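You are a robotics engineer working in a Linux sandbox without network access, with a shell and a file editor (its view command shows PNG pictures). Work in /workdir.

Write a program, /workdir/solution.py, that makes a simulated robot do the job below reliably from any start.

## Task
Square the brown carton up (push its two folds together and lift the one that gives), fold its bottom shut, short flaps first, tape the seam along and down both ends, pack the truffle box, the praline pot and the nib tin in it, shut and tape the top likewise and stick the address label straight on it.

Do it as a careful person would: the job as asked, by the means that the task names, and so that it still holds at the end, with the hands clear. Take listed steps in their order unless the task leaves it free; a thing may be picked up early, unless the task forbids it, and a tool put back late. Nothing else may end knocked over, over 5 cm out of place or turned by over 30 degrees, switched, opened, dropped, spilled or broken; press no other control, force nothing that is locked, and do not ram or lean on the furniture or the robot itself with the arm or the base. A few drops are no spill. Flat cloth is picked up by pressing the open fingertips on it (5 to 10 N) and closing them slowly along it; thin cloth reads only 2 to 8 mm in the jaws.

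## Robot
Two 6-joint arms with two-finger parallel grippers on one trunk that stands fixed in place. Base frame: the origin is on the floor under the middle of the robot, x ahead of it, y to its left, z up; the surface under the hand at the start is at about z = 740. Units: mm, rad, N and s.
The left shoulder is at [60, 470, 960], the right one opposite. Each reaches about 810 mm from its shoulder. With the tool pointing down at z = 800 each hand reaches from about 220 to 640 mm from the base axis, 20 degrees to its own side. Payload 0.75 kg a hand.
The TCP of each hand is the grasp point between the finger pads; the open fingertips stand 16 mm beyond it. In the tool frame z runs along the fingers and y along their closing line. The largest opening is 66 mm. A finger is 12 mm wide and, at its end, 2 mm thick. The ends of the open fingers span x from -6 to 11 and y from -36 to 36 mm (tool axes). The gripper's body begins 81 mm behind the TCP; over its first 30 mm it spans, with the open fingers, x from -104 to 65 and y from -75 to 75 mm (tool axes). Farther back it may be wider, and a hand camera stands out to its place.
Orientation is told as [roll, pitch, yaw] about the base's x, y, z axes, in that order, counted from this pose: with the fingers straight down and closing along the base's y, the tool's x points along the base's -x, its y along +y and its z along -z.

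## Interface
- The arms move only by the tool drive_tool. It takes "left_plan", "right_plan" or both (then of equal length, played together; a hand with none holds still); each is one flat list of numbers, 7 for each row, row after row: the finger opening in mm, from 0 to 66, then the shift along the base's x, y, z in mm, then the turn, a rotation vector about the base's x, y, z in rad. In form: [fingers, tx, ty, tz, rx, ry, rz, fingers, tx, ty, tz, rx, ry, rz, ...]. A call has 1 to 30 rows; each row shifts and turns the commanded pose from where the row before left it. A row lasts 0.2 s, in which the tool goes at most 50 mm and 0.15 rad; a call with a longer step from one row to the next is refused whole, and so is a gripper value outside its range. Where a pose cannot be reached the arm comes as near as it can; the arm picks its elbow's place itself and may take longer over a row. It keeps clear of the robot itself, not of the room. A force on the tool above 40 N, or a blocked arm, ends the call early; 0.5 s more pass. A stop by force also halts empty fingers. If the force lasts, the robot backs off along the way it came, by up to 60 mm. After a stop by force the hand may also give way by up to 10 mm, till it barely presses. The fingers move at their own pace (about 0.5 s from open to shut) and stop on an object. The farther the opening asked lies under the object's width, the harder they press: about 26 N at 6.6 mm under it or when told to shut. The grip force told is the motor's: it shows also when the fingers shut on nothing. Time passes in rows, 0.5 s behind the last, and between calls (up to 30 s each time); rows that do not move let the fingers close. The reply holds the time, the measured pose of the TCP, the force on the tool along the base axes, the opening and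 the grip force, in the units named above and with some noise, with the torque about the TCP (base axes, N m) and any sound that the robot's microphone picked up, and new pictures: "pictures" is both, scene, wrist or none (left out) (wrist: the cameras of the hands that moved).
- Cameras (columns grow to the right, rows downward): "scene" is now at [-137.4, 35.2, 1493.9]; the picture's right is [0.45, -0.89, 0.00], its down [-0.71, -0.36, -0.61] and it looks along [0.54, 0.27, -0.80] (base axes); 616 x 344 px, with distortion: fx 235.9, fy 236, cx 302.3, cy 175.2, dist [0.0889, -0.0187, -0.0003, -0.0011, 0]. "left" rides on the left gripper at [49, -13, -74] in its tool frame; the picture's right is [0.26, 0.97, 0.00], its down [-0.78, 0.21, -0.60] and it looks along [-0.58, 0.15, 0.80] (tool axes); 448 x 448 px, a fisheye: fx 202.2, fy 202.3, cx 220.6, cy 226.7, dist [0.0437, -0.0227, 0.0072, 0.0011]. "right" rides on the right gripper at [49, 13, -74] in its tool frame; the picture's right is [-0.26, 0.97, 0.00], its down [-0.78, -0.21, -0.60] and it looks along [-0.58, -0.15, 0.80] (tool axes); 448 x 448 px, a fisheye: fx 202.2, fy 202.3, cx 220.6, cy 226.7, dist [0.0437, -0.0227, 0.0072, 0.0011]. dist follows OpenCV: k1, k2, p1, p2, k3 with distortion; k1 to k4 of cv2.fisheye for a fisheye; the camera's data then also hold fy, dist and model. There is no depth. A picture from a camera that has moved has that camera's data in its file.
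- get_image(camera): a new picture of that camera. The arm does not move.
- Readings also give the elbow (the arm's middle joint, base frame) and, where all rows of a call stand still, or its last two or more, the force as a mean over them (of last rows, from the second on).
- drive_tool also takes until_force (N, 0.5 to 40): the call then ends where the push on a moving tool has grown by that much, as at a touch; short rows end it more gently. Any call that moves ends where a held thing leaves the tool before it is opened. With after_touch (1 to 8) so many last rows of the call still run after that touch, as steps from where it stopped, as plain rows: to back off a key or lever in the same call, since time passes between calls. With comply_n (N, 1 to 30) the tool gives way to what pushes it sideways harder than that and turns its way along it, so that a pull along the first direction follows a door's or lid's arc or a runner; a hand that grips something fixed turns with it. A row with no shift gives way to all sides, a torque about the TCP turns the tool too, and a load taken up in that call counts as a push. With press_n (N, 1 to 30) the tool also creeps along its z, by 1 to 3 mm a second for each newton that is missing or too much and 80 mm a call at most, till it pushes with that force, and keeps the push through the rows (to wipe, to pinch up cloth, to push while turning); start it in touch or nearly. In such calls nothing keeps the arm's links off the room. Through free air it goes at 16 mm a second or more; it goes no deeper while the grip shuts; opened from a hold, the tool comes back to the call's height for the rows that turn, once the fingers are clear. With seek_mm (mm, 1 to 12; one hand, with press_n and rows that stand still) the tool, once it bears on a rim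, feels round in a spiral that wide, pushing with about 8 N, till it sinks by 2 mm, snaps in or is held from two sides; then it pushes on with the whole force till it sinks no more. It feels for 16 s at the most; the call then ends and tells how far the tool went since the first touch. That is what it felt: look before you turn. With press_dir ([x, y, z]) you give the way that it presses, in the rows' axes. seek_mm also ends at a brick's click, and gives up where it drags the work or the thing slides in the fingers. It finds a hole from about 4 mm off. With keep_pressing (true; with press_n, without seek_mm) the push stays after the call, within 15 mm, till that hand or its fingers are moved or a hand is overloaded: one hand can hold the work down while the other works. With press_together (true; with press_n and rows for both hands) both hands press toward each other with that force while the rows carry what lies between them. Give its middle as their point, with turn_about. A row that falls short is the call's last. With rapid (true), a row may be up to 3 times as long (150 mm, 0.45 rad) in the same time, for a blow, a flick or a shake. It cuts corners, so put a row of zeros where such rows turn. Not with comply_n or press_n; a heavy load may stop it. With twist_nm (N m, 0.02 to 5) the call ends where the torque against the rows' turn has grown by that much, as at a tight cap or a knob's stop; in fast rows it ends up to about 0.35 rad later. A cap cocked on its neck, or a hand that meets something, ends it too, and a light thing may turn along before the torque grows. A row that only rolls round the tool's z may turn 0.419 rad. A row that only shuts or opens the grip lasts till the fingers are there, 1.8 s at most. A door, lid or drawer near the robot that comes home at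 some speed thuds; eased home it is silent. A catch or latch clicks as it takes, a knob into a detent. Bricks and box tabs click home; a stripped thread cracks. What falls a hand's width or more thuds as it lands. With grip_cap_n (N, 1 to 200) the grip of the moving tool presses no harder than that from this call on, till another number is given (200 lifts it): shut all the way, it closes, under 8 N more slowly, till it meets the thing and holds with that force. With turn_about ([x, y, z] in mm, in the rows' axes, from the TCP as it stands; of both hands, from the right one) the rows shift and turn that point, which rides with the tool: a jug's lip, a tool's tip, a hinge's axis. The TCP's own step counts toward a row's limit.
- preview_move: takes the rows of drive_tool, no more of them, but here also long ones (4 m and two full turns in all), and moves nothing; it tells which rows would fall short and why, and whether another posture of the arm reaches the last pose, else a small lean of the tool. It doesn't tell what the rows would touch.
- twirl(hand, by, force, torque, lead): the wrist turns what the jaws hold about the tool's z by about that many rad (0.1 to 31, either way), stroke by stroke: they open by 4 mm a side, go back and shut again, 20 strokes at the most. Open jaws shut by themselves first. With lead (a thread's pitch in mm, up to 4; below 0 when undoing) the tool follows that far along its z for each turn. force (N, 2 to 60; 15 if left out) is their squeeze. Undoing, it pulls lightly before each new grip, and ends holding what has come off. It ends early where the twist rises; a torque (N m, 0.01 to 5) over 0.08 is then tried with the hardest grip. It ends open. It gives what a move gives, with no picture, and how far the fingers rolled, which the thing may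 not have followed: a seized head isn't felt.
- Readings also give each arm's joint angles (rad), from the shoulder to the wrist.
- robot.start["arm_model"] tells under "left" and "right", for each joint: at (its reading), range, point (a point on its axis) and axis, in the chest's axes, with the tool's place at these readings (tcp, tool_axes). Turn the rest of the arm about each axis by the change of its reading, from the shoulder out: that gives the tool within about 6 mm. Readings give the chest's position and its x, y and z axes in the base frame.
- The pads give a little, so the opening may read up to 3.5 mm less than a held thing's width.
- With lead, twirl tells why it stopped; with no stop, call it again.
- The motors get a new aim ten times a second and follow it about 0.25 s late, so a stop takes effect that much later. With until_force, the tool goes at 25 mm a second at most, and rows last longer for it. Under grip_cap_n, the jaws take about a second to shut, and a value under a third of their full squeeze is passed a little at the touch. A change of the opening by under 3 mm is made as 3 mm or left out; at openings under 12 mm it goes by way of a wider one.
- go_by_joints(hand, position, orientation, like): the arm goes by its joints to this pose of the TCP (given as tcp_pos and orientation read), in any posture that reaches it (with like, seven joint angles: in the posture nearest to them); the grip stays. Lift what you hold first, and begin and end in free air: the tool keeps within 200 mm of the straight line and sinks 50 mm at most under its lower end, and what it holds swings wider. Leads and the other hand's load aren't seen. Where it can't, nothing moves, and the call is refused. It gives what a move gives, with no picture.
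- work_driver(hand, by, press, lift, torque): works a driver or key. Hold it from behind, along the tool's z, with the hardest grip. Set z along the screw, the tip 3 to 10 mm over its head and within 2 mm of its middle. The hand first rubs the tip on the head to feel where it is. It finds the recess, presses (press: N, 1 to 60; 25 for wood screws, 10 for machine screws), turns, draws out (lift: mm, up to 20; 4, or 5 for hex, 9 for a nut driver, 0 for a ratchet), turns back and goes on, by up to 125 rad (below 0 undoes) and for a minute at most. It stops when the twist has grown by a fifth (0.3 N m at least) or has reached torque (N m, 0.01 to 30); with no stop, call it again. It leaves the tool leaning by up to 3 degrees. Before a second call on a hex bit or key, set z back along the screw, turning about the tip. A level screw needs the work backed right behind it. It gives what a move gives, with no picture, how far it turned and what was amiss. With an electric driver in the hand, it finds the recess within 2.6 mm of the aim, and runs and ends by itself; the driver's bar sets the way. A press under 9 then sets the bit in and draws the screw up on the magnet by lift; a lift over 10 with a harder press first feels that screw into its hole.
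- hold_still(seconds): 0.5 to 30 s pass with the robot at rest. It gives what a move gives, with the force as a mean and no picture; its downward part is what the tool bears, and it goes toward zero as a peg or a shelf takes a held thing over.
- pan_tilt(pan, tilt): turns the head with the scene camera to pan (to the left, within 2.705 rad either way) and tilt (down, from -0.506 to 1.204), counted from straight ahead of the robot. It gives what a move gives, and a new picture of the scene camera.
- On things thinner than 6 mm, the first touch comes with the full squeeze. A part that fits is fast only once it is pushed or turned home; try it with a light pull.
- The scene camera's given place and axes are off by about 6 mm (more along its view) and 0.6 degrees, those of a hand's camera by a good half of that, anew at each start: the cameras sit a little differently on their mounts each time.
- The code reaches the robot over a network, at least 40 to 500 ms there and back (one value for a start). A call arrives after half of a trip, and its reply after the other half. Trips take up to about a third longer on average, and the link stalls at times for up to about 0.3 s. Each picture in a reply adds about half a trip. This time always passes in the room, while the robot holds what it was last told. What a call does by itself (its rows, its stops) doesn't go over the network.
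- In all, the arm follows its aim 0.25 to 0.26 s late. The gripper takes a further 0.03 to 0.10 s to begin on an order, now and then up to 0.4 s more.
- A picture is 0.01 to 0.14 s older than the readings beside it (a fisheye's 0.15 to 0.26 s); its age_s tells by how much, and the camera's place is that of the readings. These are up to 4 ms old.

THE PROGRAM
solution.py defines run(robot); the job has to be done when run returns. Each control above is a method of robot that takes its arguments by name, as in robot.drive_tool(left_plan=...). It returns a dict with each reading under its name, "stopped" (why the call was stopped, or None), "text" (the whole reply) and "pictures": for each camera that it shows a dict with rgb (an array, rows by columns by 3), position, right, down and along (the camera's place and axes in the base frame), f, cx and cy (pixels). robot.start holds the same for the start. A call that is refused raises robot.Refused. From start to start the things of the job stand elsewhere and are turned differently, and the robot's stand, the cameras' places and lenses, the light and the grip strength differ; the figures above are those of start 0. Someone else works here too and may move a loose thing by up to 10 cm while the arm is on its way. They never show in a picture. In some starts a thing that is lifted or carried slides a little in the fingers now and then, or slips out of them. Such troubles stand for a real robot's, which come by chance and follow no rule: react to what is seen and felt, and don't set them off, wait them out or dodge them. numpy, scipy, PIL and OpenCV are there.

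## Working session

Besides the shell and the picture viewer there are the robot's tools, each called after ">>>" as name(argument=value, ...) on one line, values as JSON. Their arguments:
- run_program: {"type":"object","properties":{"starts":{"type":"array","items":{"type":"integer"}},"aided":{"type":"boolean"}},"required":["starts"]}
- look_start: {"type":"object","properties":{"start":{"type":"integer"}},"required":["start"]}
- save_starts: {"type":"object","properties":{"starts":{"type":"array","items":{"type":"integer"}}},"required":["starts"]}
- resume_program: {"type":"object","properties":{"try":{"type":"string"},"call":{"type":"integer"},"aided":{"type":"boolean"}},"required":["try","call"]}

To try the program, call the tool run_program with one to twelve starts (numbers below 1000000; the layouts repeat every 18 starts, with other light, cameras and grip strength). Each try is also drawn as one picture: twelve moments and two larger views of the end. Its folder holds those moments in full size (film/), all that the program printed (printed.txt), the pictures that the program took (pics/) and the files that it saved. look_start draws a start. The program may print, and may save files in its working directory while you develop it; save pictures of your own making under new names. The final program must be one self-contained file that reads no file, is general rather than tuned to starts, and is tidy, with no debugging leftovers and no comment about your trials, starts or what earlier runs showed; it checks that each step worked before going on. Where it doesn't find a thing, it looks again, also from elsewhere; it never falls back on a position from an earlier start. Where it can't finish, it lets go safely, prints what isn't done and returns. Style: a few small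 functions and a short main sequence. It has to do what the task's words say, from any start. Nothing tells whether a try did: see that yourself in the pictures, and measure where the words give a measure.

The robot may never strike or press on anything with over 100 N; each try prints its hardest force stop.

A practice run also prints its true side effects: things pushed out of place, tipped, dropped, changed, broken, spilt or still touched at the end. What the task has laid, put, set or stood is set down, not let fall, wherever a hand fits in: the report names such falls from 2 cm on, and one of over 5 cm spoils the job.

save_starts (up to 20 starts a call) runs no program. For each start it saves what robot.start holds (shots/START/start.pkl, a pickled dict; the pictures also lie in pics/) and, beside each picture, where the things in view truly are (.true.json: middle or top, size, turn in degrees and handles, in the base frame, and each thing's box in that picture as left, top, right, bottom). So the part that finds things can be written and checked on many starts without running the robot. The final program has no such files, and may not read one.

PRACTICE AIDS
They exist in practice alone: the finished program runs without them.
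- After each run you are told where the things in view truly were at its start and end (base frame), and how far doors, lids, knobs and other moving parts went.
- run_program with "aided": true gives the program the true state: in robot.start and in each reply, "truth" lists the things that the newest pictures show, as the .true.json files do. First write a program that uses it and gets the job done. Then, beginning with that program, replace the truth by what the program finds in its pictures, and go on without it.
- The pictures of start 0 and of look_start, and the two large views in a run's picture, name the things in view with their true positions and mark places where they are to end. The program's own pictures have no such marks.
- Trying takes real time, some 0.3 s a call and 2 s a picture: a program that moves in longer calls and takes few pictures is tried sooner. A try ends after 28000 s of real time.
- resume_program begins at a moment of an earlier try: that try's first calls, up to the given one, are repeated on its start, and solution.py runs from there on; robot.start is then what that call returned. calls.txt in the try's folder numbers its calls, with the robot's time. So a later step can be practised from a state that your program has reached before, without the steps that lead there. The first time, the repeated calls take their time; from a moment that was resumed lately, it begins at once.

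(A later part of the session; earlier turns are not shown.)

```bash
cd /workdir; ls fin dev; wc -l fin/*
```

```text
dev:
box1.py
build.py
cal_start0.pkl
cal_start4.pkl
cal_start5.pkl
caldata.pkl
cam.py
dry.py
dry2.py
e1.py
e10.py
e11.py
e12.py
e13.py
e14.py
e15.py
e16.py
e17.py
e18.py
e19.py
e2.py
e20.py
e21.py
e22.py
e23.py
e24.py
e25.py
e26.py
e27.py
e28.py
e29.py
e3.py
e30.py
e31.py
e32.py
e33.py
e34.py
e35.py
e4.py
e5.py
e6.py
e7.py
e8.py
e9.py
ed.py
fit0.py
fit1.py
flip1.py
fold1.py
gun1.py
harness.py
label1.py
layouts.pkl
layouts.py
lb.sh
lg.sh
lib0.py
lib1.py
lq.sh
lt.sh
mk.sh
mont.py
open1.py
pack1.py
plot.py
pnp0.py
redo.py
servo0.py
servo1.py
show.py
smoke.py
stand1.py
stubs.py
sum.sh
tape1.py
tape2.py
tape3.py
tc.py
top1.py
tumble1.py
v.py
zl.py

fin:
1_kin.py
2_shapes.py
3_vision.py
4_motion.py
5_setup.py
6_close.py
7_pack.py
8_label.py
9_main.py
  163 fin/1_kin.py
  172 fin/2_shapes.py
  168 fin/3_vision.py
  238 fin/4_motion.py
  163 fin/5_setup.py
  279 fin/6_close.py
   85 fin/7_pack.py
   74 fin/8_label.py
   55 fin/9_main.py
 1397 total
```

```bash
cd /workdir; cat fin/1_kin.py fin/2_shapes.py
```

```text
"""Sets up, packs, tapes and labels a shipping carton with two arms. Units: mm, N; angles as noted."""
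from collections import namedtuple
from contextlib import suppress
from copy import copy, deepcopy
from functools import cache

import cv2
import numpy as np
from scipy.ndimage import map_coordinates
from scipy.spatial.transform import Rotation

X, Y, Z = np.eye(3)
FLAT = X + Y
TABLE = 740.0
HANDS = {"left": -1, "right": 1}
rad, norm = np.radians, np.linalg.norm


class Trouble(Exception):
    """A step did not come out as it should."""


def require(condition, complaint):
    if not condition:
        raise Trouble(complaint)


# ---------------------------------------------------------------- geometry

def vec(*values):
    return np.array(values, float)


def unit(v):
    return v / norm(v, axis=-1, keepdims=True)


def grid(*axes):
    return np.stack(np.meshgrid(*axes, indexing="ij"), -1).reshape(-1, len(axes)).astype(float)


def turn(rotvec):
    return cv2.Rodrigues(np.array(rotvec, float))[0]


def rotvec(R):
    return Rotation.from_matrix(R).as_rotvec()


def wrap(angle, period=2 * np.pi):
    return (angle + period / 2) % period - period / 2


def level(azimuth):
    return vec(np.cos(rad(azimuth)), np.sin(rad(azimuth)), 0)


def heading(v):
    return np.degrees(np.arctan2(v[1], v[0]))


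def yawed(azimuth):
    return turn(Z * rad(azimuth))


def frame(z, y):
    return np.c_[np.cross(y, z), y, z]


DOWN = frame(-Z, Y)


def lean(azimuth, tilt, roll=0):
    """Fingers down, tipped towards an azimuth (degrees); at roll 0 they close along a level line."""
    return yawed(azimuth) @ turn(-Y * rad(tilt)) @ DOWN @ yawed(roll)


# ---------------------------------------------------------------- arm model

UPPER_ARM, BEND, FOREARM, HAND = 305.9, 0.1961, 300.0, 200.0
LOWEST = vec(-3.054, -1.815, 0.25, -3.054, -1.832, -3.054)
HIGHEST = vec(3.054, 1.2217, 2.9, 3.054, 2.199, 3.054)


def shoulder(hand):
    return vec(60, -470 * HANDS[hand], 960)


def chain(hand, q):
    """Points on the six joint axes and the TCP, the axes, and the tool's orientation."""
    side = HANDS[hand]
    waist = turn(Z * side * q[0])
    forearm = waist @ turn(Y * (q[1] + q[2]))
    rolled = forearm @ turn(Z * side * q[3])
    R = rolled @ turn(Y * q[4]) @ turn(Z * side * q[5])
    base = shoulder(hand)
    elbow = base + waist @ turn(Y * (q[1] + BEND))[:, 2] * UPPER_ARM
    wrist = elbow + forearm[:, 2] * FOREARM
    axes = [Z * side, waist[:, 1], waist[:, 1], forearm[:, 2] * side, rolled[:, 1], R[:, 2] * side]
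    return np.array([base, base, elbow, elbow, wrist, wrist, wrist + R[:, 2] * HAND]), np.array(axes), R


def forward(hand, q):
    points, _, R = chain(hand, q)
    return points[-1], R


def inverse(hand, p, R, near=None):
    """Joint angles for a pose: the wrist posture nearest to `near`, else the one bent forwards."""
    side, reach = HANDS[hand], p - R[:, 2] * HAND - shoulder(hand)
    waist, d = np.arctan2(reach[1], reach[0]), np.clip(norm(reach), 20, UPPER_ARM + FOREARM - 0.01)
    lift = np.arccos(reach[2] / norm(reach)) - np.arccos((UPPER_ARM ** 2 + d * d - FOREARM ** 2) / (2 * UPPER_ARM * d)) - BEND
    elbow = np.pi - np.arccos((UPPER_ARM ** 2 + FOREARM ** 2 - d * d) / (2 * UPPER_ARM * FOREARM)) + BEND
    M = (turn(Z * waist) @ turn(Y * (lift + elbow))).T @ R
    q = vec(side * waist, lift, elbow, side * np.arctan2(M[1, 2], M[0, 2]), np.arccos(np.clip(M[2, 2], -1, 1)),
            side * np.arctan2(M[2, 1], -M[2, 0]))
    if near is None:
        return q
    flipped = q * vec(1, 1, 1, 1, -1, 1) + vec(0, 0, 0, np.pi, 0, np.pi)
    return min((near + wrap(option - near) for option in (q, flipped)), key=lambda option: abs(option - near).sum())


def margin(q):
    return np.minimum(q - LOWEST, HIGHEST - q).min()


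def torques(hand, q, force, point):
    """Joint torques (N m) of a force at a point given in the tool's axes."""
    points, axes, R = chain(hand, q)
    return (np.cross(axes, points[-1] + R @ point - points[:-1]) @ force) / 1000


def sag(q):
    """How far each joint's reading comes to rest from its command under the arm's own weight."""
    upper, fore = np.sin(q[1] + BEND), np.sin(q[1] + q[2])
    hand = np.sin(q[4]) * np.cos(q[3]) * np.cos(q[1] + q[2]) + np.cos(q[4]) * fore
    return vec(0, upper + 17.5 * fore + 1.2 * hand, 10.2 * fore + 10 * hand, -9 * np.sin(q[4]) * np.sin(q[3]) * fore, 0, 0) / 1000


# A calibration holds the camera's turn and shift on its mount, the joints' offsets, and the shoulder's shift and tilt.
CAMERA_SPREAD = vec(*[0.008] * 3, *[4] * 3, *[0] * 11)
ARM_SPREAD = vec(*[0.005] * 3, *[2.5] * 3, 0.02, 0.01, 0.01, 0.05, 0.05, 0.05, 5, 5, 3, 0.005, 0.005)


def true_pose(hand, q, calibration):
    (p, R), tilt = forward(hand, q + calibration[6:12]), turn([*calibration[15:], 0])
    return shoulder(hand) + calibration[12:15] + tilt @ (p - shoulder(hand)), tilt @ R


def joints_for(hand, p, R, calibration, near=None):
    tilt, offsets = turn([*calibration[15:], 0]), calibration[6:12]
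    p = shoulder(hand) + (p - shoulder(hand) - calibration[12:15]) @ tilt
    return inverse(hand, p, tilt.T @ R, None if near is None else near + offsets) - offsets


def tool_pose(reply, hand):
    return vec(*reply[hand + "_tcp_pos"]), Rotation.from_euler("xyz", reply[hand + "_orientation"]).as_matrix() @ DOWN


def joint_reading(reply, hand):
    return inverse(hand, *tool_pose(reply, hand), np.delete(vec(*reply[hand + "_joint angles"]), 2))


# ---------------------------------------------------------------- the things, as sets of convex solids

CORNERS = grid((-1, 1), (-1, 1), (-1, 1))
WALLS = ("left", "right", "near", "far")
LOWER, UPPER = -1, 1


def block(middle, *halves):
    return middle + CORNERS @ np.array(halves, float)


def ring(middle, radius):
    return middle + np.array([level(azimuth) for azimuth in range(0, 360, 15)]) * radius


def drum(middle, radius, half_height):
    return np.vstack([ring(middle + Z * z, radius) for z in (-half_height, half_height)])


OUTWARDS = np.vstack([ring(0 * Z, 1), Z])


class Thing:
    """A rigid thing at `place` (x, y, yaw). It is found by its patches of colour, then by the outline of its parts."""

    def __init__(self, name, colour, patches, yaws, parts, other_parts=()):
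        self.name, self.colour, self.patches, self.yaws = name, colour, patches, yaws
        self.parts, self.bulk = parts, [*parts, *other_parts]
        self.size, self.round = self.bulk[-1].max(0), len(yaws) == 1
        self.place, self.spread = np.zeros(3), vec(15, 15, 0 if self.round else 10)

    def at(self, points):
        return points @ yawed(self.place[2]).T + vec(*self.place[:2], TABLE)

    def solids(self):
        return [self.at(part) for part in self.parts]


def distance(thing, points):
    """How near any of the points comes to a thing, from the side or from above."""
    reach = (points - vec(*thing.place[:2], TABLE)) @ yawed(thing.place[2]) @ OUTWARDS.T
    return min((reach - (part @ OUTWARDS.T).max(0)).max(1).min() for part in thing.bulk)


def truffle_box():
    patches = {"red": grid(range(-60, 61, 15), (-18, 0, 18), (10, 34))}
    return Thing("truffle box", "red", patches, range(-90, 90, 15), [block(Z * 17, X * 65, Y * 22.5, Z * 17)])


def praline_pot():
    patches = {"gold": ring(Z * 67, 17), "amber": ring(Z * 25, 17)}
    return Thing("praline pot", "gold", patches, [0], [drum(Z * 63, 24.8, 4)], [drum(Z * 33.5, 27, 33.5)])


def nib_tin():
    patches = {"teal": np.vstack([ring(Z * z, 27)[8:17] for z in (6, 30, 54)])}
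    return Thing("nib tin", None, patches, [0], [np.vstack([ring(0 * Z, 26), drum(Z * 66.5, 27, 5.5)])])


def address_label(height=75):
    border = np.vstack([grid(range(-20, 81, 20), (-49, 49), [height]), grid([72], range(-40, 41, 20), [height])])
    patches = {"white": grid(range(-45, 46, 15), (-31, 31), [height]), "dark": border}
    sheet, feeder = block(Z * height, X * 57, Y * 38, Z * 0.2), block(vec(27, 0, 37), X * 60, Y * 60, Z * 37)
    return Thing("address label", "white", patches, range(-60, 61, 10), [sheet], [feeder])


GUN_ROLL, GUN_ROLLER, GUN_GRIP = vec(35, 7.5, 29), vec(141.5, -51, 29), vec(-41, -17, 25)


def tape_gun():
    patches = {"red": np.vstack([grid(range(-145, -30, 10), [-17], [40]), ring(GUN_ROLL + Z * 27, 22)[::2]]),
               "orange": ring(GUN_ROLL + Z * 24, 47)}
    parts = [drum(GUN_ROLL, 55, 24), block(vec(-90, -17, 29), X * 63.5, Y * 11, Z * 16)]
    return Thing("tape gun", "amber", patches, range(-60, 61, 6), parts, [block(vec(110, -30, 29), X * 45, Y * 35, Z * 29)])


class Carton:
    """`place` is x, y, yaw and the corners' angle. While it lies, its near wall is the roof and its lower end faces the robot."""
    name, colour, yaws = "carton", "card", range(50, 141, 5)

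    def __init__(self):
        self.place, self.spread, self.standing = vec(0, 0, 0, 2), vec(15, 15, 5, 0), False
        self.flaps = {(wall, end): np.zeros(1) for wall in WALLS for end in (LOWER, UPPER)}

    @property
    def pose(self):
        x, y, yaw, corner = self.place
        along = level(yaw)
        if not self.standing:
            return vec(x, y, TABLE + 4 + 75 * np.sin(rad(corner))), np.c_[along, Z, np.cross(along, Z)]
        return vec(x, y, TABLE + (50 if self.flaps["far", LOWER] > 45 else 124)), yawed(yaw)

    @property
    def rim(self):
        """The height above which a hand passes over the open flaps."""
        return self.pose[0][2] + 148

    @property
    def bulk(self):
        height = self.top()[2] - TABLE + 74 * (self.flaps["far", UPPER][0] < 70)
        return [block(Z * height / 2, X * 114, Y * 79, Z * height / 2)]

    def top(self, along=0, far=0, up=0):
        """A point counted from the middle of the shut top; the seam runs towards the left wall."""
        p, R = self.pose
        return p + R @ vec(along, -far, 50 + up)

    def fold(self, walls, angle):
        for wall in walls:
            self.flaps[wall, UPPER][0] = angle

    def wall(self, name):
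        """Middle, outward normal, direction of the flaps' creases and half length."""
        p, R = self.pose
        across = R @ level(180 - self.place[3])
        sign = 1 if name in ("left", "near") else -1
        if name in HANDS:
            out = np.cross(across, R[:, 2]) * sign
            return p + R[:, 0] * 110 * sign + out * 2, out, across, 75
        return p + (across * 75 + R[:, 1] * 2) * sign, R[:, 1] * sign, R[:, 0], 110

    def flap(self, name, angle, end=UPPER):
        """A flap's pivot, and its direction and outward normal when it is folded by `angle` degrees."""
        middle, out, _, _ = self.wall(name)
        axis, cos, sin = self.pose[1][:, 2] * end, np.cos(rad(angle)), np.sin(rad(angle))
        return middle + axis * (44 if name in HANDS else 48), axis * cos - out * sin, axis * sin + out * cos

    def solids(self):
        solids = []
        for name in WALLS:
            middle, out, crease, half = self.wall(name)
            solids.append(block(middle, crease * (half + 1), out * 1.5, np.cross(out, crease) * 47.5))
            for end in (LOWER, UPPER):
                pivot, span, normal = self.flap(name, self.flaps[name, end][0], end)
                solids.append(block(pivot + span * 38, crease * (half - 2.4), span * 38, normal * 1.5))
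        return solids

    @property
    def patches(self):
        points = np.vstack([solid[[0, 3, 4, 7]] * 0.9 + solid.mean(0) * 0.1 for solid in self.solids()])
        return {"card": (points - vec(*self.place[:2], TABLE)) @ yawed(self.place[2])}


class Held:
    """A thing in a hand. In the thing's axes the TCP is at `grip` and the tool's axes are R; `slip` is what has changed since."""

    def __init__(self, arm, thing, grip, R, opening):
        self.arm, self.thing, self.grip, self.R, self.opening = arm, thing, grip, R, opening
        self.colour, self.parts = thing.colour, thing.parts
        self.slip, self.spread, self.slack = np.zeros(6), vec(0.015, 0.08, 0.06, 5, 1, 4), vec(0.1, 0.1, 0.1, 8, 8, 8)

    def in_tool(self, points):
        return (points - self.grip - self.slip[3:]) @ turn(-self.slip[:3]) @ self.R

    def at(self, points):
        return self.arm.pose.p + self.in_tool(points) @ self.arm.pose.R.T

    def solids(self):
        return [self.at(part) for part in self.parts]

    def aim(self, point, spot, R):
        """The hand's pose that brings a point of the thing to a spot, with the thing's axes at R."""
        R = R @ turn(-self.slip[:3]) @ self.R
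        return Aim(spot - R @ self.in_tool(point), R)

    def over(self, place, height=0):
        return self.aim(0 * Z, vec(*place[:2], TABLE + height), yawed(place[2]))

    def ease(self, place, things=(), heights=(0,)):
        return min(self.arm.ease(self.over(place, height)._replace(opening=self.opening), things) for height in heights)
```

```bash
cd /workdir; cat fin/3_vision.py fin/4_motion.py
```

```text
# ---------------------------------------------------------------- vision

class View:
    """A picture whose camera is placed by the current calibration."""

    def __init__(self, name, picture, reply, calibration):
        self.name, self.picture, self.calibration, self.maps = name, picture, calibration, {}
        self.mount = vec(*picture["position"]), np.c_[picture["right"], picture["down"], picture["along"]]
        if name != "scene":
            p, R = tool_pose(reply, name)
            self.q, self.mount = joint_reading(reply, name), ((self.mount[0] - p) @ R, R.T @ self.mount[1])
        self.rgb = cv2.GaussianBlur(picture["rgb"].astype(np.float32) + 2, (0, 0), 0.6)
        self.rgb /= self.table_colour()

    @property
    def pose(self):
        p, R = self.mount[0] + self.mount[1] @ self.calibration[3:6], self.mount[1] @ turn(self.calibration[:3])
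        if self.name == "scene":
            return p, R
        tcp, tool = true_pose(self.name, self.q, self.calibration)
        return tcp + tool @ p, tool @ R

    def project(self, points):
        c, (p, R) = self.picture, self.pose
        local, k = (points - p) @ R, c["dist"]
        r = norm(local[..., :2], axis=-1, keepdims=True) + 1e-9
        angle = np.arctan2(r, local[..., 2:])
        if c["model"] == "fisheye":
            t = np.minimum(angle, 1.7)
            xy = local[..., :2] / r * t * np.polyval([*k[::-1], 1], t * t)
        else:
            t = np.tan(np.minimum(angle, 1.1))
            xy = local[..., :2] / r * t
            xy = xy * (np.polyval([k[4], k[1], k[0], 1], t * t) + 2 * xy @ [[k[3]], [k[2]]]) + t * t * [k[3], k[2]]
        return xy * [c["f"], c["fy"]] + [c["cx"], c["cy"]]

    def table_colour(self):
        rgb = sample(self.rgb, self.project(grid(range(280, 760, 12), range(-600, 420, 12), [TABLE])))
        rgb = rgb[(rgb.min(1) > 60) & (rgb.min(1) > 0.72 * rgb.max(1))]
        return np.median(rgb, 0) if len(rgb) > 30 else vec(140, 145, 148)

    def table_edge(self):
        """The x at which the table's top begins."""
        xs = np.arange(180, 400, 2.5)
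        brightness = np.median(sample(self.rgb[..., 1], self.project(grid(xs, range(-60, 240, 5), [TABLE]))).reshape(len(xs), -1), 1)
        return xs[np.argmax(brightness[4:] - brightness[:-4]) + 2]

    def shows(self, colour, points):
        """How much the points look like a material, on average."""
        return sample(self.likeness(colour), self.project(points)).mean(-1)

    def likeness(self, colour):
        """How much each pixel looks like a material, from 0 to 1."""
        if colour not in self.maps:
            red, green, blue = np.moveaxis(self.rgb, -1, 0)
            warm, ruddy, lit = np.log(red / blue), np.log(red / green), (green - 0.2) / 0.1
            tests = {"card": [(warm - 0.24) / 0.48, (0.7 - ruddy) / 0.3, lit], "red": [(ruddy - 0.5) / 0.9, (red - 0.3) / 0.2],
                     "amber": [(warm - 0.5) / 0.9, (red - 0.4) / 0.2], "gold": [(warm - 0.62) / 0.2, (0.36 - ruddy) / 0.1, lit],
                     "orange": [(warm - 0.7) / 0.2, (0.7 - ruddy) / 0.2, (ruddy - 0.27) / 0.1], "hub": [(ruddy - 0.7) / 0.5],
                     "teal": [(-ruddy - 0.14) / 0.15, (green / blue - 0.85) / 0.1, lit], "dark": [(0.6 - green) / 0.3],
                     "white": [(green - 0.9) / 1.0, (0.3 - warm) / 0.2], "steel": [(0.38 - warm) / 0.2, lit]}[colour]
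            self.maps[colour] = np.clip(0.5 + np.min(tests, 0), 0, 1)
        return self.maps[colour]


def sample(image, pixels):
    flat = pixels.reshape(-1, 2)[:, ::-1].T
    layers = [map_coordinates(layer, flat, order=1, cval=1e-3) for layer in np.moveaxis(np.atleast_3d(image), -1, 0)]
    return np.stack(layers, -1).reshape(pixels.shape[:-1] + image.shape[2:])


def outline(view, solids):
    """Points on the solids' common outline, as (corner, corner, share) rows, and their outward normals in the picture."""
    eye, corners, first = view.pose[0], np.vstack(solids), 0
    cover, marks = np.zeros(np.multiply(view.rgb.shape[:2], 2), np.uint8), []
    for solid in solids:
        look = unit(solid.mean(0) - eye)
        side = unit(np.cross(look, vec(0.6, 0.8, 0.01)))
        local = (solid - eye) @ frame(look, side)
        ring = first + cv2.convexHull(np.float32(local[:, :2] / np.maximum(local[:, 2:], 1)), returnPoints=False)[:, 0]
        rim = np.array([(a, b, share) for a, b in zip(ring, np.roll(ring, -1))
                        for count in [1 + int(norm(corners[a] - corners[b]) / 7)] for share in np.arange(count + 1) / (count + 1)])
        cv2.fillPoly(cover, [np.int32(view.project(between(corners, rim)) * 32)], 1, shift=4)
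        marks.append(rim[rim[:, 2] > 0])
        first += len(solid)
    marks = np.vstack(marks)
    pixels = view.project(between(corners, marks))
    along = unit(view.project(between(corners, marks + [0, 0, 0.01])) - pixels + 1e-9)
    normals = along[:, ::-1] * [1, -1]
    free = sample(cover, (pixels + normals * 1.2) * 2) + sample(cover, (pixels + normals * 4) * 2) == 0
    return marks[free], normals[free]


def between(corners, marks):
    share = marks[:, 2:]
    return corners[marks[:, 0].astype(int)] * (1 - share) + corners[marks[:, 1].astype(int)] * share


def match(view, thing, reach):
    """Pairs outline points with the nearest edge of the thing's colour (if it has none, with the sharpest edge)."""
    solids = thing.solids()
    marks, normals = outline(view, solids)
    pixels, steps = view.project(between(np.vstack(solids), marks)), np.arange(-reach - 3, reach + 3.1, 0.5)
    probes = pixels[:, None] + normals[:, None] * steps[:, None]
    rgb = sample(view.rgb, probes)
    clear = np.minimum(rgb[:, 13:, 1], rgb[:, :-13].max(2)) > (0.45 if thing.colour not in ("white", "hub") else 0.05)
    if thing.colour:
        like = sample(view.likeness(thing.colour), probes)
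        inner, outer = like[:, 6:-7], like[:, 7:-6]
        edge = clear & (inner >= 0.5) & (outer < 0.5) & (like[:, 3:-10] > 0.6) & (like[:, 10:-3] < 0.4)
        offsets = steps[6:-7] + 0.5 * (inner - 0.5) / np.maximum(inner - outer, 1e-6)
        merit = np.where(edge, 99 - abs(offsets), 0)
    else:
        jump = abs(np.log(rgb[:, 4:-9] / rgb[:, 9:-4])).max(2)
        merit, offsets = np.where(clear & (jump > 0.05), jump, 0), steps[6:-7] + 0.25 + 0 * jump
    best = np.arange(len(marks)), merit.argmax(1)
    found = merit[best] > 0
    visible = clear[:, clear.shape[1] // 2].sum()
    return marks[found], (pixels + normals * offsets[best][:, None])[found], normals[found], visible


def search(view, thing, xs, ys, yaws):
    """Puts the thing where its patches of colour fit best, and returns how well they do."""
    spots, best = grid(xs, ys, [TABLE]), 0
    patches = thing.patches
    for yaw in yaws:
        score = np.mean([view.shows(colour, spots[:, None] + points @ yawed(yaw).T) for colour, points in patches.items()], 0)
        if score.max() > best:
            best, thing.place[:3] = score.max(), (*spots[score.argmax(), :2], yaw)
    return best


def adjust(views, thing, unknowns, reaches):
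    """Fits (array, prior value, prior spread) unknowns in place so that the outline meets the pictures' edges.

    Returns for each view the share of the visible outline that does."""
    slots = [(array, i, prior[i], spread[i]) for array, prior, spread in unknowns for i in np.flatnonzero(spread)]

    def misfit():
        corners = np.vstack(thing.solids())
        return np.concatenate([((view.project(between(corners, marks)) - pixels) * normals).sum(1)
                               for view, (marks, pixels, normals, _) in zip(views, matches)])

    for reach in reaches:
        matches = [match(view, thing, reach) for view in views]
        errors, slopes = misfit(), []
        for array, i, _, spread in slots:
            array[i] += spread / 1000
            slopes.append((misfit() - errors) * 1000)
            array[i] -= spread / 1000
        slopes, drift = np.array(slopes), vec(*[(array[i] - prior) / spread for array, i, prior, spread in slots])
        step = 0 * drift
        for _ in range(5):
            weighted = slopes * (1 / reach / (1 + ((errors + step @ slopes) / (reach / 4)) ** 2))
            step = -np.linalg.solve(weighted @ slopes.T + np.eye(len(slots)), weighted @ errors + drift)
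        for (array, i, _, spread), change in zip(slots, step):
            array[i] += change * spread
    parts = np.split(misfit(), np.cumsum([len(found[0]) for found in matches]))
    return vec(*[(abs(part) < 0.75 * reach).sum() / max(found[3], 8) for part, found in zip(parts, matches)])


def fit(view, thing, flaps=()):
    """Fits a thing's place, and the angles of the named upper flaps."""
    angles = [thing.flaps[name, UPPER] for name in flaps]
    unknowns = [(thing.place, thing.place.copy(), thing.spread)] + [(angle, angle.copy(), [15]) for angle in angles]
    return adjust([view], thing, unknowns, (8 if view.name == "scene" else 12, 5, 3, 2, 2))[0]


# ---------------------------------------------------------------- moving the arms

STIFFNESS, FRICTION = vec(43, 265, 227, 12, 37, 10), vec(1.5, 13, 5, 3, 3, 3) / 1000
NO_PUSH = np.zeros(3)
Aim = namedtuple("Aim", "p R opening push", defaults=(None, None))


def tips(point, R, opening=None, push=None):
    return Aim(point - 16 * R[:, 2], R, opening, push)


@cache
def hand_shape(hand, opening):
    """Points all over the fingers, the rail, the cameras and the wrist."""
    half = (66 if opening is None else opening) / 2
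    fingers = [grid((2 - wide, 2 + wide), (-half - thick, -half, half, half + thick), [z])
               for z, wide, thick in ((16, 6, 2), (1, 12, 8), (-14, 19, 15), (-45, 30, 28))]
    camera = grid((36, 62), (-14, 14), (-60, -86)) + Y * 13 * HANDS[hand]
    return np.vstack([*fingers, camera, grid((-25, 25), (-75, -38, 0, 38, 75), (-72, -100)),
                      grid((-45, -75, -104), (-22, 22), (-100, -130)), grid((-25, 25), (-30, 30), (-140, -200))])


class Arm:
    """Commands a soft arm so that it truly gets to its aim, and pushes there as asked."""

    def __init__(self, cell, hand):
        self.cell, self.hand, self.calibration = cell, hand, cell.calibrations[hand]
        self.opening, self.push, self.push_point, self.holding = 66, NO_PUSH, np.zeros(3), None
        self.aim, self.drag, self.command = self.q, np.zeros(6), forward(hand, self.q - sag(self.q))
        self.bias, self.error = np.zeros(6), np.zeros(6)

    @property
    def q(self):
        return joint_reading(self.cell.reply, self.hand)

    @property
    def width(self):
        return self.cell.reply[self.hand + "_width"]

    @property
    def pose(self):
        return Aim(*true_pose(self.hand, self.q, self.calibration))

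    @property
    def goal(self):
        return Aim(*true_pose(self.hand, self.aim, self.calibration))

    def points(self, aim):
        return aim.p + hand_shape(self.hand, aim.opening) @ aim.R.T

    def ease(self, aim, things=()):
        """The room (mm, or hundredths of a radian) that a pose leaves to the things, the robot and the joints' ends."""
        q, wrist = joints_for(self.hand, aim.p, aim.R, self.calibration), aim.p - aim.R[:, 2] * HAND
        span, points = norm(wrist - shoulder(self.hand)), self.points(aim)
        return min(100 * margin(q), 100 * q[4] - 20, 600 - span, span - 170, max(wrist[0] - 205, wrist[2] - 865),
                   *[distance(thing, points) for thing in things])

    def row(self, q, opening, push, bias):
        self.drag = np.clip(self.drag + (q - self.aim) / 0.003, -1, 1)
        self.aim, self.opening, self.push, self.bias = q, opening, push, bias
        p, R = forward(self.hand, q - sag(q) + FRICTION * self.drag + torques(self.hand, q, push, self.push_point) / STIFFNESS)
        shift, spin = p - bias[:3] - self.command[0], rotvec(turn(-bias[3:]) @ R @ self.command[1].T)
        excess = max(1, norm(shift) / 49.5, norm(spin) / 0.149)
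        self.command = self.command[0] + shift / excess, turn(spin / excess) @ self.command[1]
        return [float(value) for value in (opening, *shift / excess, *spin / excess)]

    def move(self, way, **options):
        self.cell.move({self: way}, **options)

    def shift(self, offset, opening=None, push=None, **options):
        self.move(Aim(self.goal.p + offset, self.goal.R, opening, push), **options)

    def bear_down(self, force):
        self.move(self.pose._replace(push=-Z * force), trim=0)

    def grip(self, opening, hold=3, **options):
        self.shift(0 * Z, opening, hold=hold, trim=0, **options)

    def travel(self, aim, floor=950, trim=0.6):
        """Goes by the joints, with the shoulder raised so that the hand and its load pass above `floor`."""
        shape, swing = hand_shape(self.hand, 66), 0.13
        if self.holding:
            shape, swing = np.vstack([shape, self.holding.in_tool(np.vstack(self.holding.thing.bulk))]), 0.08

        def raised(q):
            p, R = true_pose(self.hand, q, self.calibration)
            low = p[2] + (shape @ R[2]).min()
            return q if low > floor - 3 or q[1] < -1 else raised(q - np.eye(6)[1] * (floor - low) / 800)

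        end = joints_for(self.hand, aim.p, aim.R, self.calibration)
        way = np.array([self.aim, *map(raised, np.linspace(self.aim, end, 2 + int(abs(end - self.aim).max() / 0.15))), end])
        spots = np.array([forward(self.hand, q)[0] for q in way])
        rows = np.r_[0, np.cumsum(np.maximum(norm(np.diff(way, axis=0), axis=1) / swing, norm(np.diff(spots, axis=0), axis=1) / 30))]
        track = np.array([np.interp(np.linspace(0, rows[-1], 2 + int(rows[-1])), rows, joint) for joint in way.T]).T
        opening = self.opening if aim.opening is None else aim.opening
        self.cell.play({self: [(q, opening, self.push) for q in track[1:]]}, hold=1, trim=trim)

    def park(self, floor=950):
        self.travel(Aim(vec(320, -430 * HANDS[self.hand], 1060), lean(0, 15)), floor, trim=0)


class Cell:
    """The robot, and what it knows of the things on its table."""

    def __init__(self, robot):
        self.robot, self.reply = robot, robot.start
        self.calibrations = {camera: np.zeros(17) for camera in (*HANDS, "scene")}
        self.left, self.right = self.arms = [Arm(self, hand) for hand in HANDS]
        self.carton, self.gun, self.label = Carton(), tape_gun(), address_label()
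        self.goods = [truffle_box(), praline_pot(), nib_tin()]
        self.edge, self.gun_aside, self.label_taken, self.random = None, 0, False, np.random.default_rng(0)

    @property
    def others(self):
        return [*self.goods, self.gun, self.label]

    def both(self, left_way, right_way, **options):
        self.move({self.left: left_way, self.right: right_way}, **options)

    def move(self, ways, step=15, swing=0.11, hold=2, trim=0.8, **options):
        """Takes arms through their aims in straight lines, by `step` mm or `swing` rad a row."""
        tracks = {arm: [(arm.aim, arm.opening, arm.push)] for arm in ways}
        for aims in zip(*[way if isinstance(way, list) else [way] for way in ways.values()]):
            starts = [true_pose(arm.hand, track[-1][0], arm.calibration) for arm, track in tracks.items()]
            legs = [(aim.p - p, rotvec(aim.R @ R.T)) for aim, (p, R) in zip(aims, starts)]
            whirl = max(abs(joints_for(arm.hand, aim.p, aim.R, arm.calibration, track[-1][0]) - track[-1][0]).max()
                        for (arm, track), aim in zip(tracks.items(), aims))
            count = 1 + int(max(whirl / 0.12, *[max(norm(shift) / step, norm(spin) / swing) for shift, spin in legs]))
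            for (arm, track), aim, (p, R), (shift, spin) in zip(tracks.items(), aims, starts, legs):
                _, opening, push = track[-1]
                for share in np.arange(1, count + 1) / count:
                    q = joints_for(arm.hand, p + shift * share, turn(spin * share) @ R, arm.calibration, track[-1][0])
                    track.append((q, opening if aim.opening is None else aim.opening,
                                  push if aim.push is None else push + (aim.push - push) * share))
        self.play({arm: track[1:] for arm, track in tracks.items()}, hold, trim, **options)

    def play(self, tracks, hold, trim, **options):
        """Sends the rows. In free air, `trim` is the share of the remaining error that the next move makes up for."""
        for arm, track in tracks.items():
            require(min(margin(q) for q, *_ in track) > 0, f"the {arm.hand} arm cannot reach its aim")
            biases = np.linspace(arm.bias, arm.bias + arm.error, len(track) + 1)[1:]
            track[:] = [(*state, bias) for state, bias in zip(track, biases)]
            track += track[-1:] * hold
        done = 0
        while done < len(track):
            plans = {arm.hand + "_plan": sum((arm.row(*state) for state in tracks[arm][done:done + 30]), []) for arm in tracks}
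            self.reply = self.robot.drive_tool(**plans, **options)
            if not self.reply["stopped"] and "out of reach" not in self.reply["text"]:
                done += 30
                continue
            for arm in tracks:
                arm.aim, arm.command = arm.q, tool_pose(self.reply, arm.hand)
            let_go = "left the tool" in self.reply["text"] and not any(arm.holding for arm in tracks)
            require(let_go, f"a move was stopped ({self.reply['stopped']})")
            done += np.argmin([norm(q - arm.aim) for q, *_ in track[done:done + 30]])
        for arm in tracks:
            arm.error = trim * np.r_[arm.pose.p - arm.goal.p, 0.75 * rotvec(arm.pose.R @ arm.goal.R.T)]

    def wait(self, seconds):
        self.reply = self.robot.hold_still(seconds=seconds)

    def look(self, camera):
        return View(camera, self.robot.get_image(camera=camera)["pictures"][camera], self.reply, self.calibrations[camera])

    def find(self, thing, flaps=(), least=0.3):
        """Looks for a thing all over the table, from the head and then from each hand."""
        before = thing.place.copy()
        for camera in ("scene", *HANDS):
            view = self.look(camera)
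            if search(view, thing, range(240, 740, 8), range(-620, 440, 8), thing.yaws) > 0.2 and fit(view, thing, flaps) > least:
                return
            thing.place[:] = before
        raise Trouble(f"the {thing.name} is not to be seen as it should be")

    def track(self, thing, camera="scene", flaps=()):
        """Measures a thing again, even if it has been shoved aside, and returns how far it has gone."""
        before = thing.place.copy()
        view = self.look(camera)
        if fit(view, thing, flaps) < 0.6:
            view = view if camera == "scene" else self.look("scene")
            xs, ys = before[:2, None] + np.arange(-130, 131, 5)
            search(view, thing, xs, ys, before[2] + np.arange(-40, 41, 5) * (thing.spread[2] > 0))
            if fit(view, thing, flaps) < 0.5:
                thing.place[:] = before
                self.find(thing, flaps, 0.5)
        return norm((thing.place - before)[:3])


# ---------------------------------------------------------------- picking up and setting down

def pick_up(cell, thing, choose, floor, squeeze):
    """Takes a thing by the grasp that `choose` finds, and follows it if it is moved while the hand is on its way."""
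    for _ in range(4):
        held = choose()
        arm = held.arm
        arm.travel(held.over(thing.place, 75)._replace(opening=held.opening), floor)
        if cell.track(thing, arm.hand) < 10:
            break
    else:
        raise Trouble(f"the {thing.name} does not stay in its place")
    arm.move(held.over(thing.place, 30))
    arm.move(held.over(thing.place), step=5)
    arm.grip(0, hold=7, grip_cap_n=squeeze)
    require(arm.width > 15, f"the {thing.name} is not between the fingers")
    arm.holding = held
    return held


def check_hold(cell, held):
    """Sees how a thing sits in the hand."""
    require(held.arm.width > 15, f"the {held.thing.name} has slipped out")
    view, before = cell.look(held.arm.hand), held.slip.copy()
    for reaches, enough in (((8, 5, 3, 3), 0.75), ((30, 15, 6, 3, 3), 0.55)):
        if adjust([view], held, [(held.slip, np.zeros(6), held.spread)], reaches) > enough:
            break
        held.slip[:] = before
    held.slip *= (abs(held.slip) > held.slack).any()


def set_down(cell, held, place, floor, hover=80, height=1, checked=True):
    arm = held.arm
    arm.travel(held.over(place, hover), floor)
    if checked:
        check_hold(cell, held)
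    for above in (*range(hover - 50, 30, -50), 22, 7):
        arm.move(held.over(place, height + above), step=10 if above > 10 else 5)
    arm.move(held.over(place, height)._replace(push=NO_PUSH), step=3, trim=0)
    require(arm.width > 15, f"the {held.thing.name} has slipped out")
    arm.holding, arm.push_point, held.thing.place[:] = None, 0 * Z, place
    arm.grip(held.opening, grip_cap_n=200)
    arm.shift(Z * hover, step=12)


def put_back(cell, held, floor, aside=0, checked=True):
    places = held.thing.place + grid([0], [aside], (0, -5, 5, -10, 10, -15, 15))
    set_down(cell, held, max(places, key=lambda place: min(10, held.ease(place, (), (0, 40, 80)))), floor, checked=checked)
```

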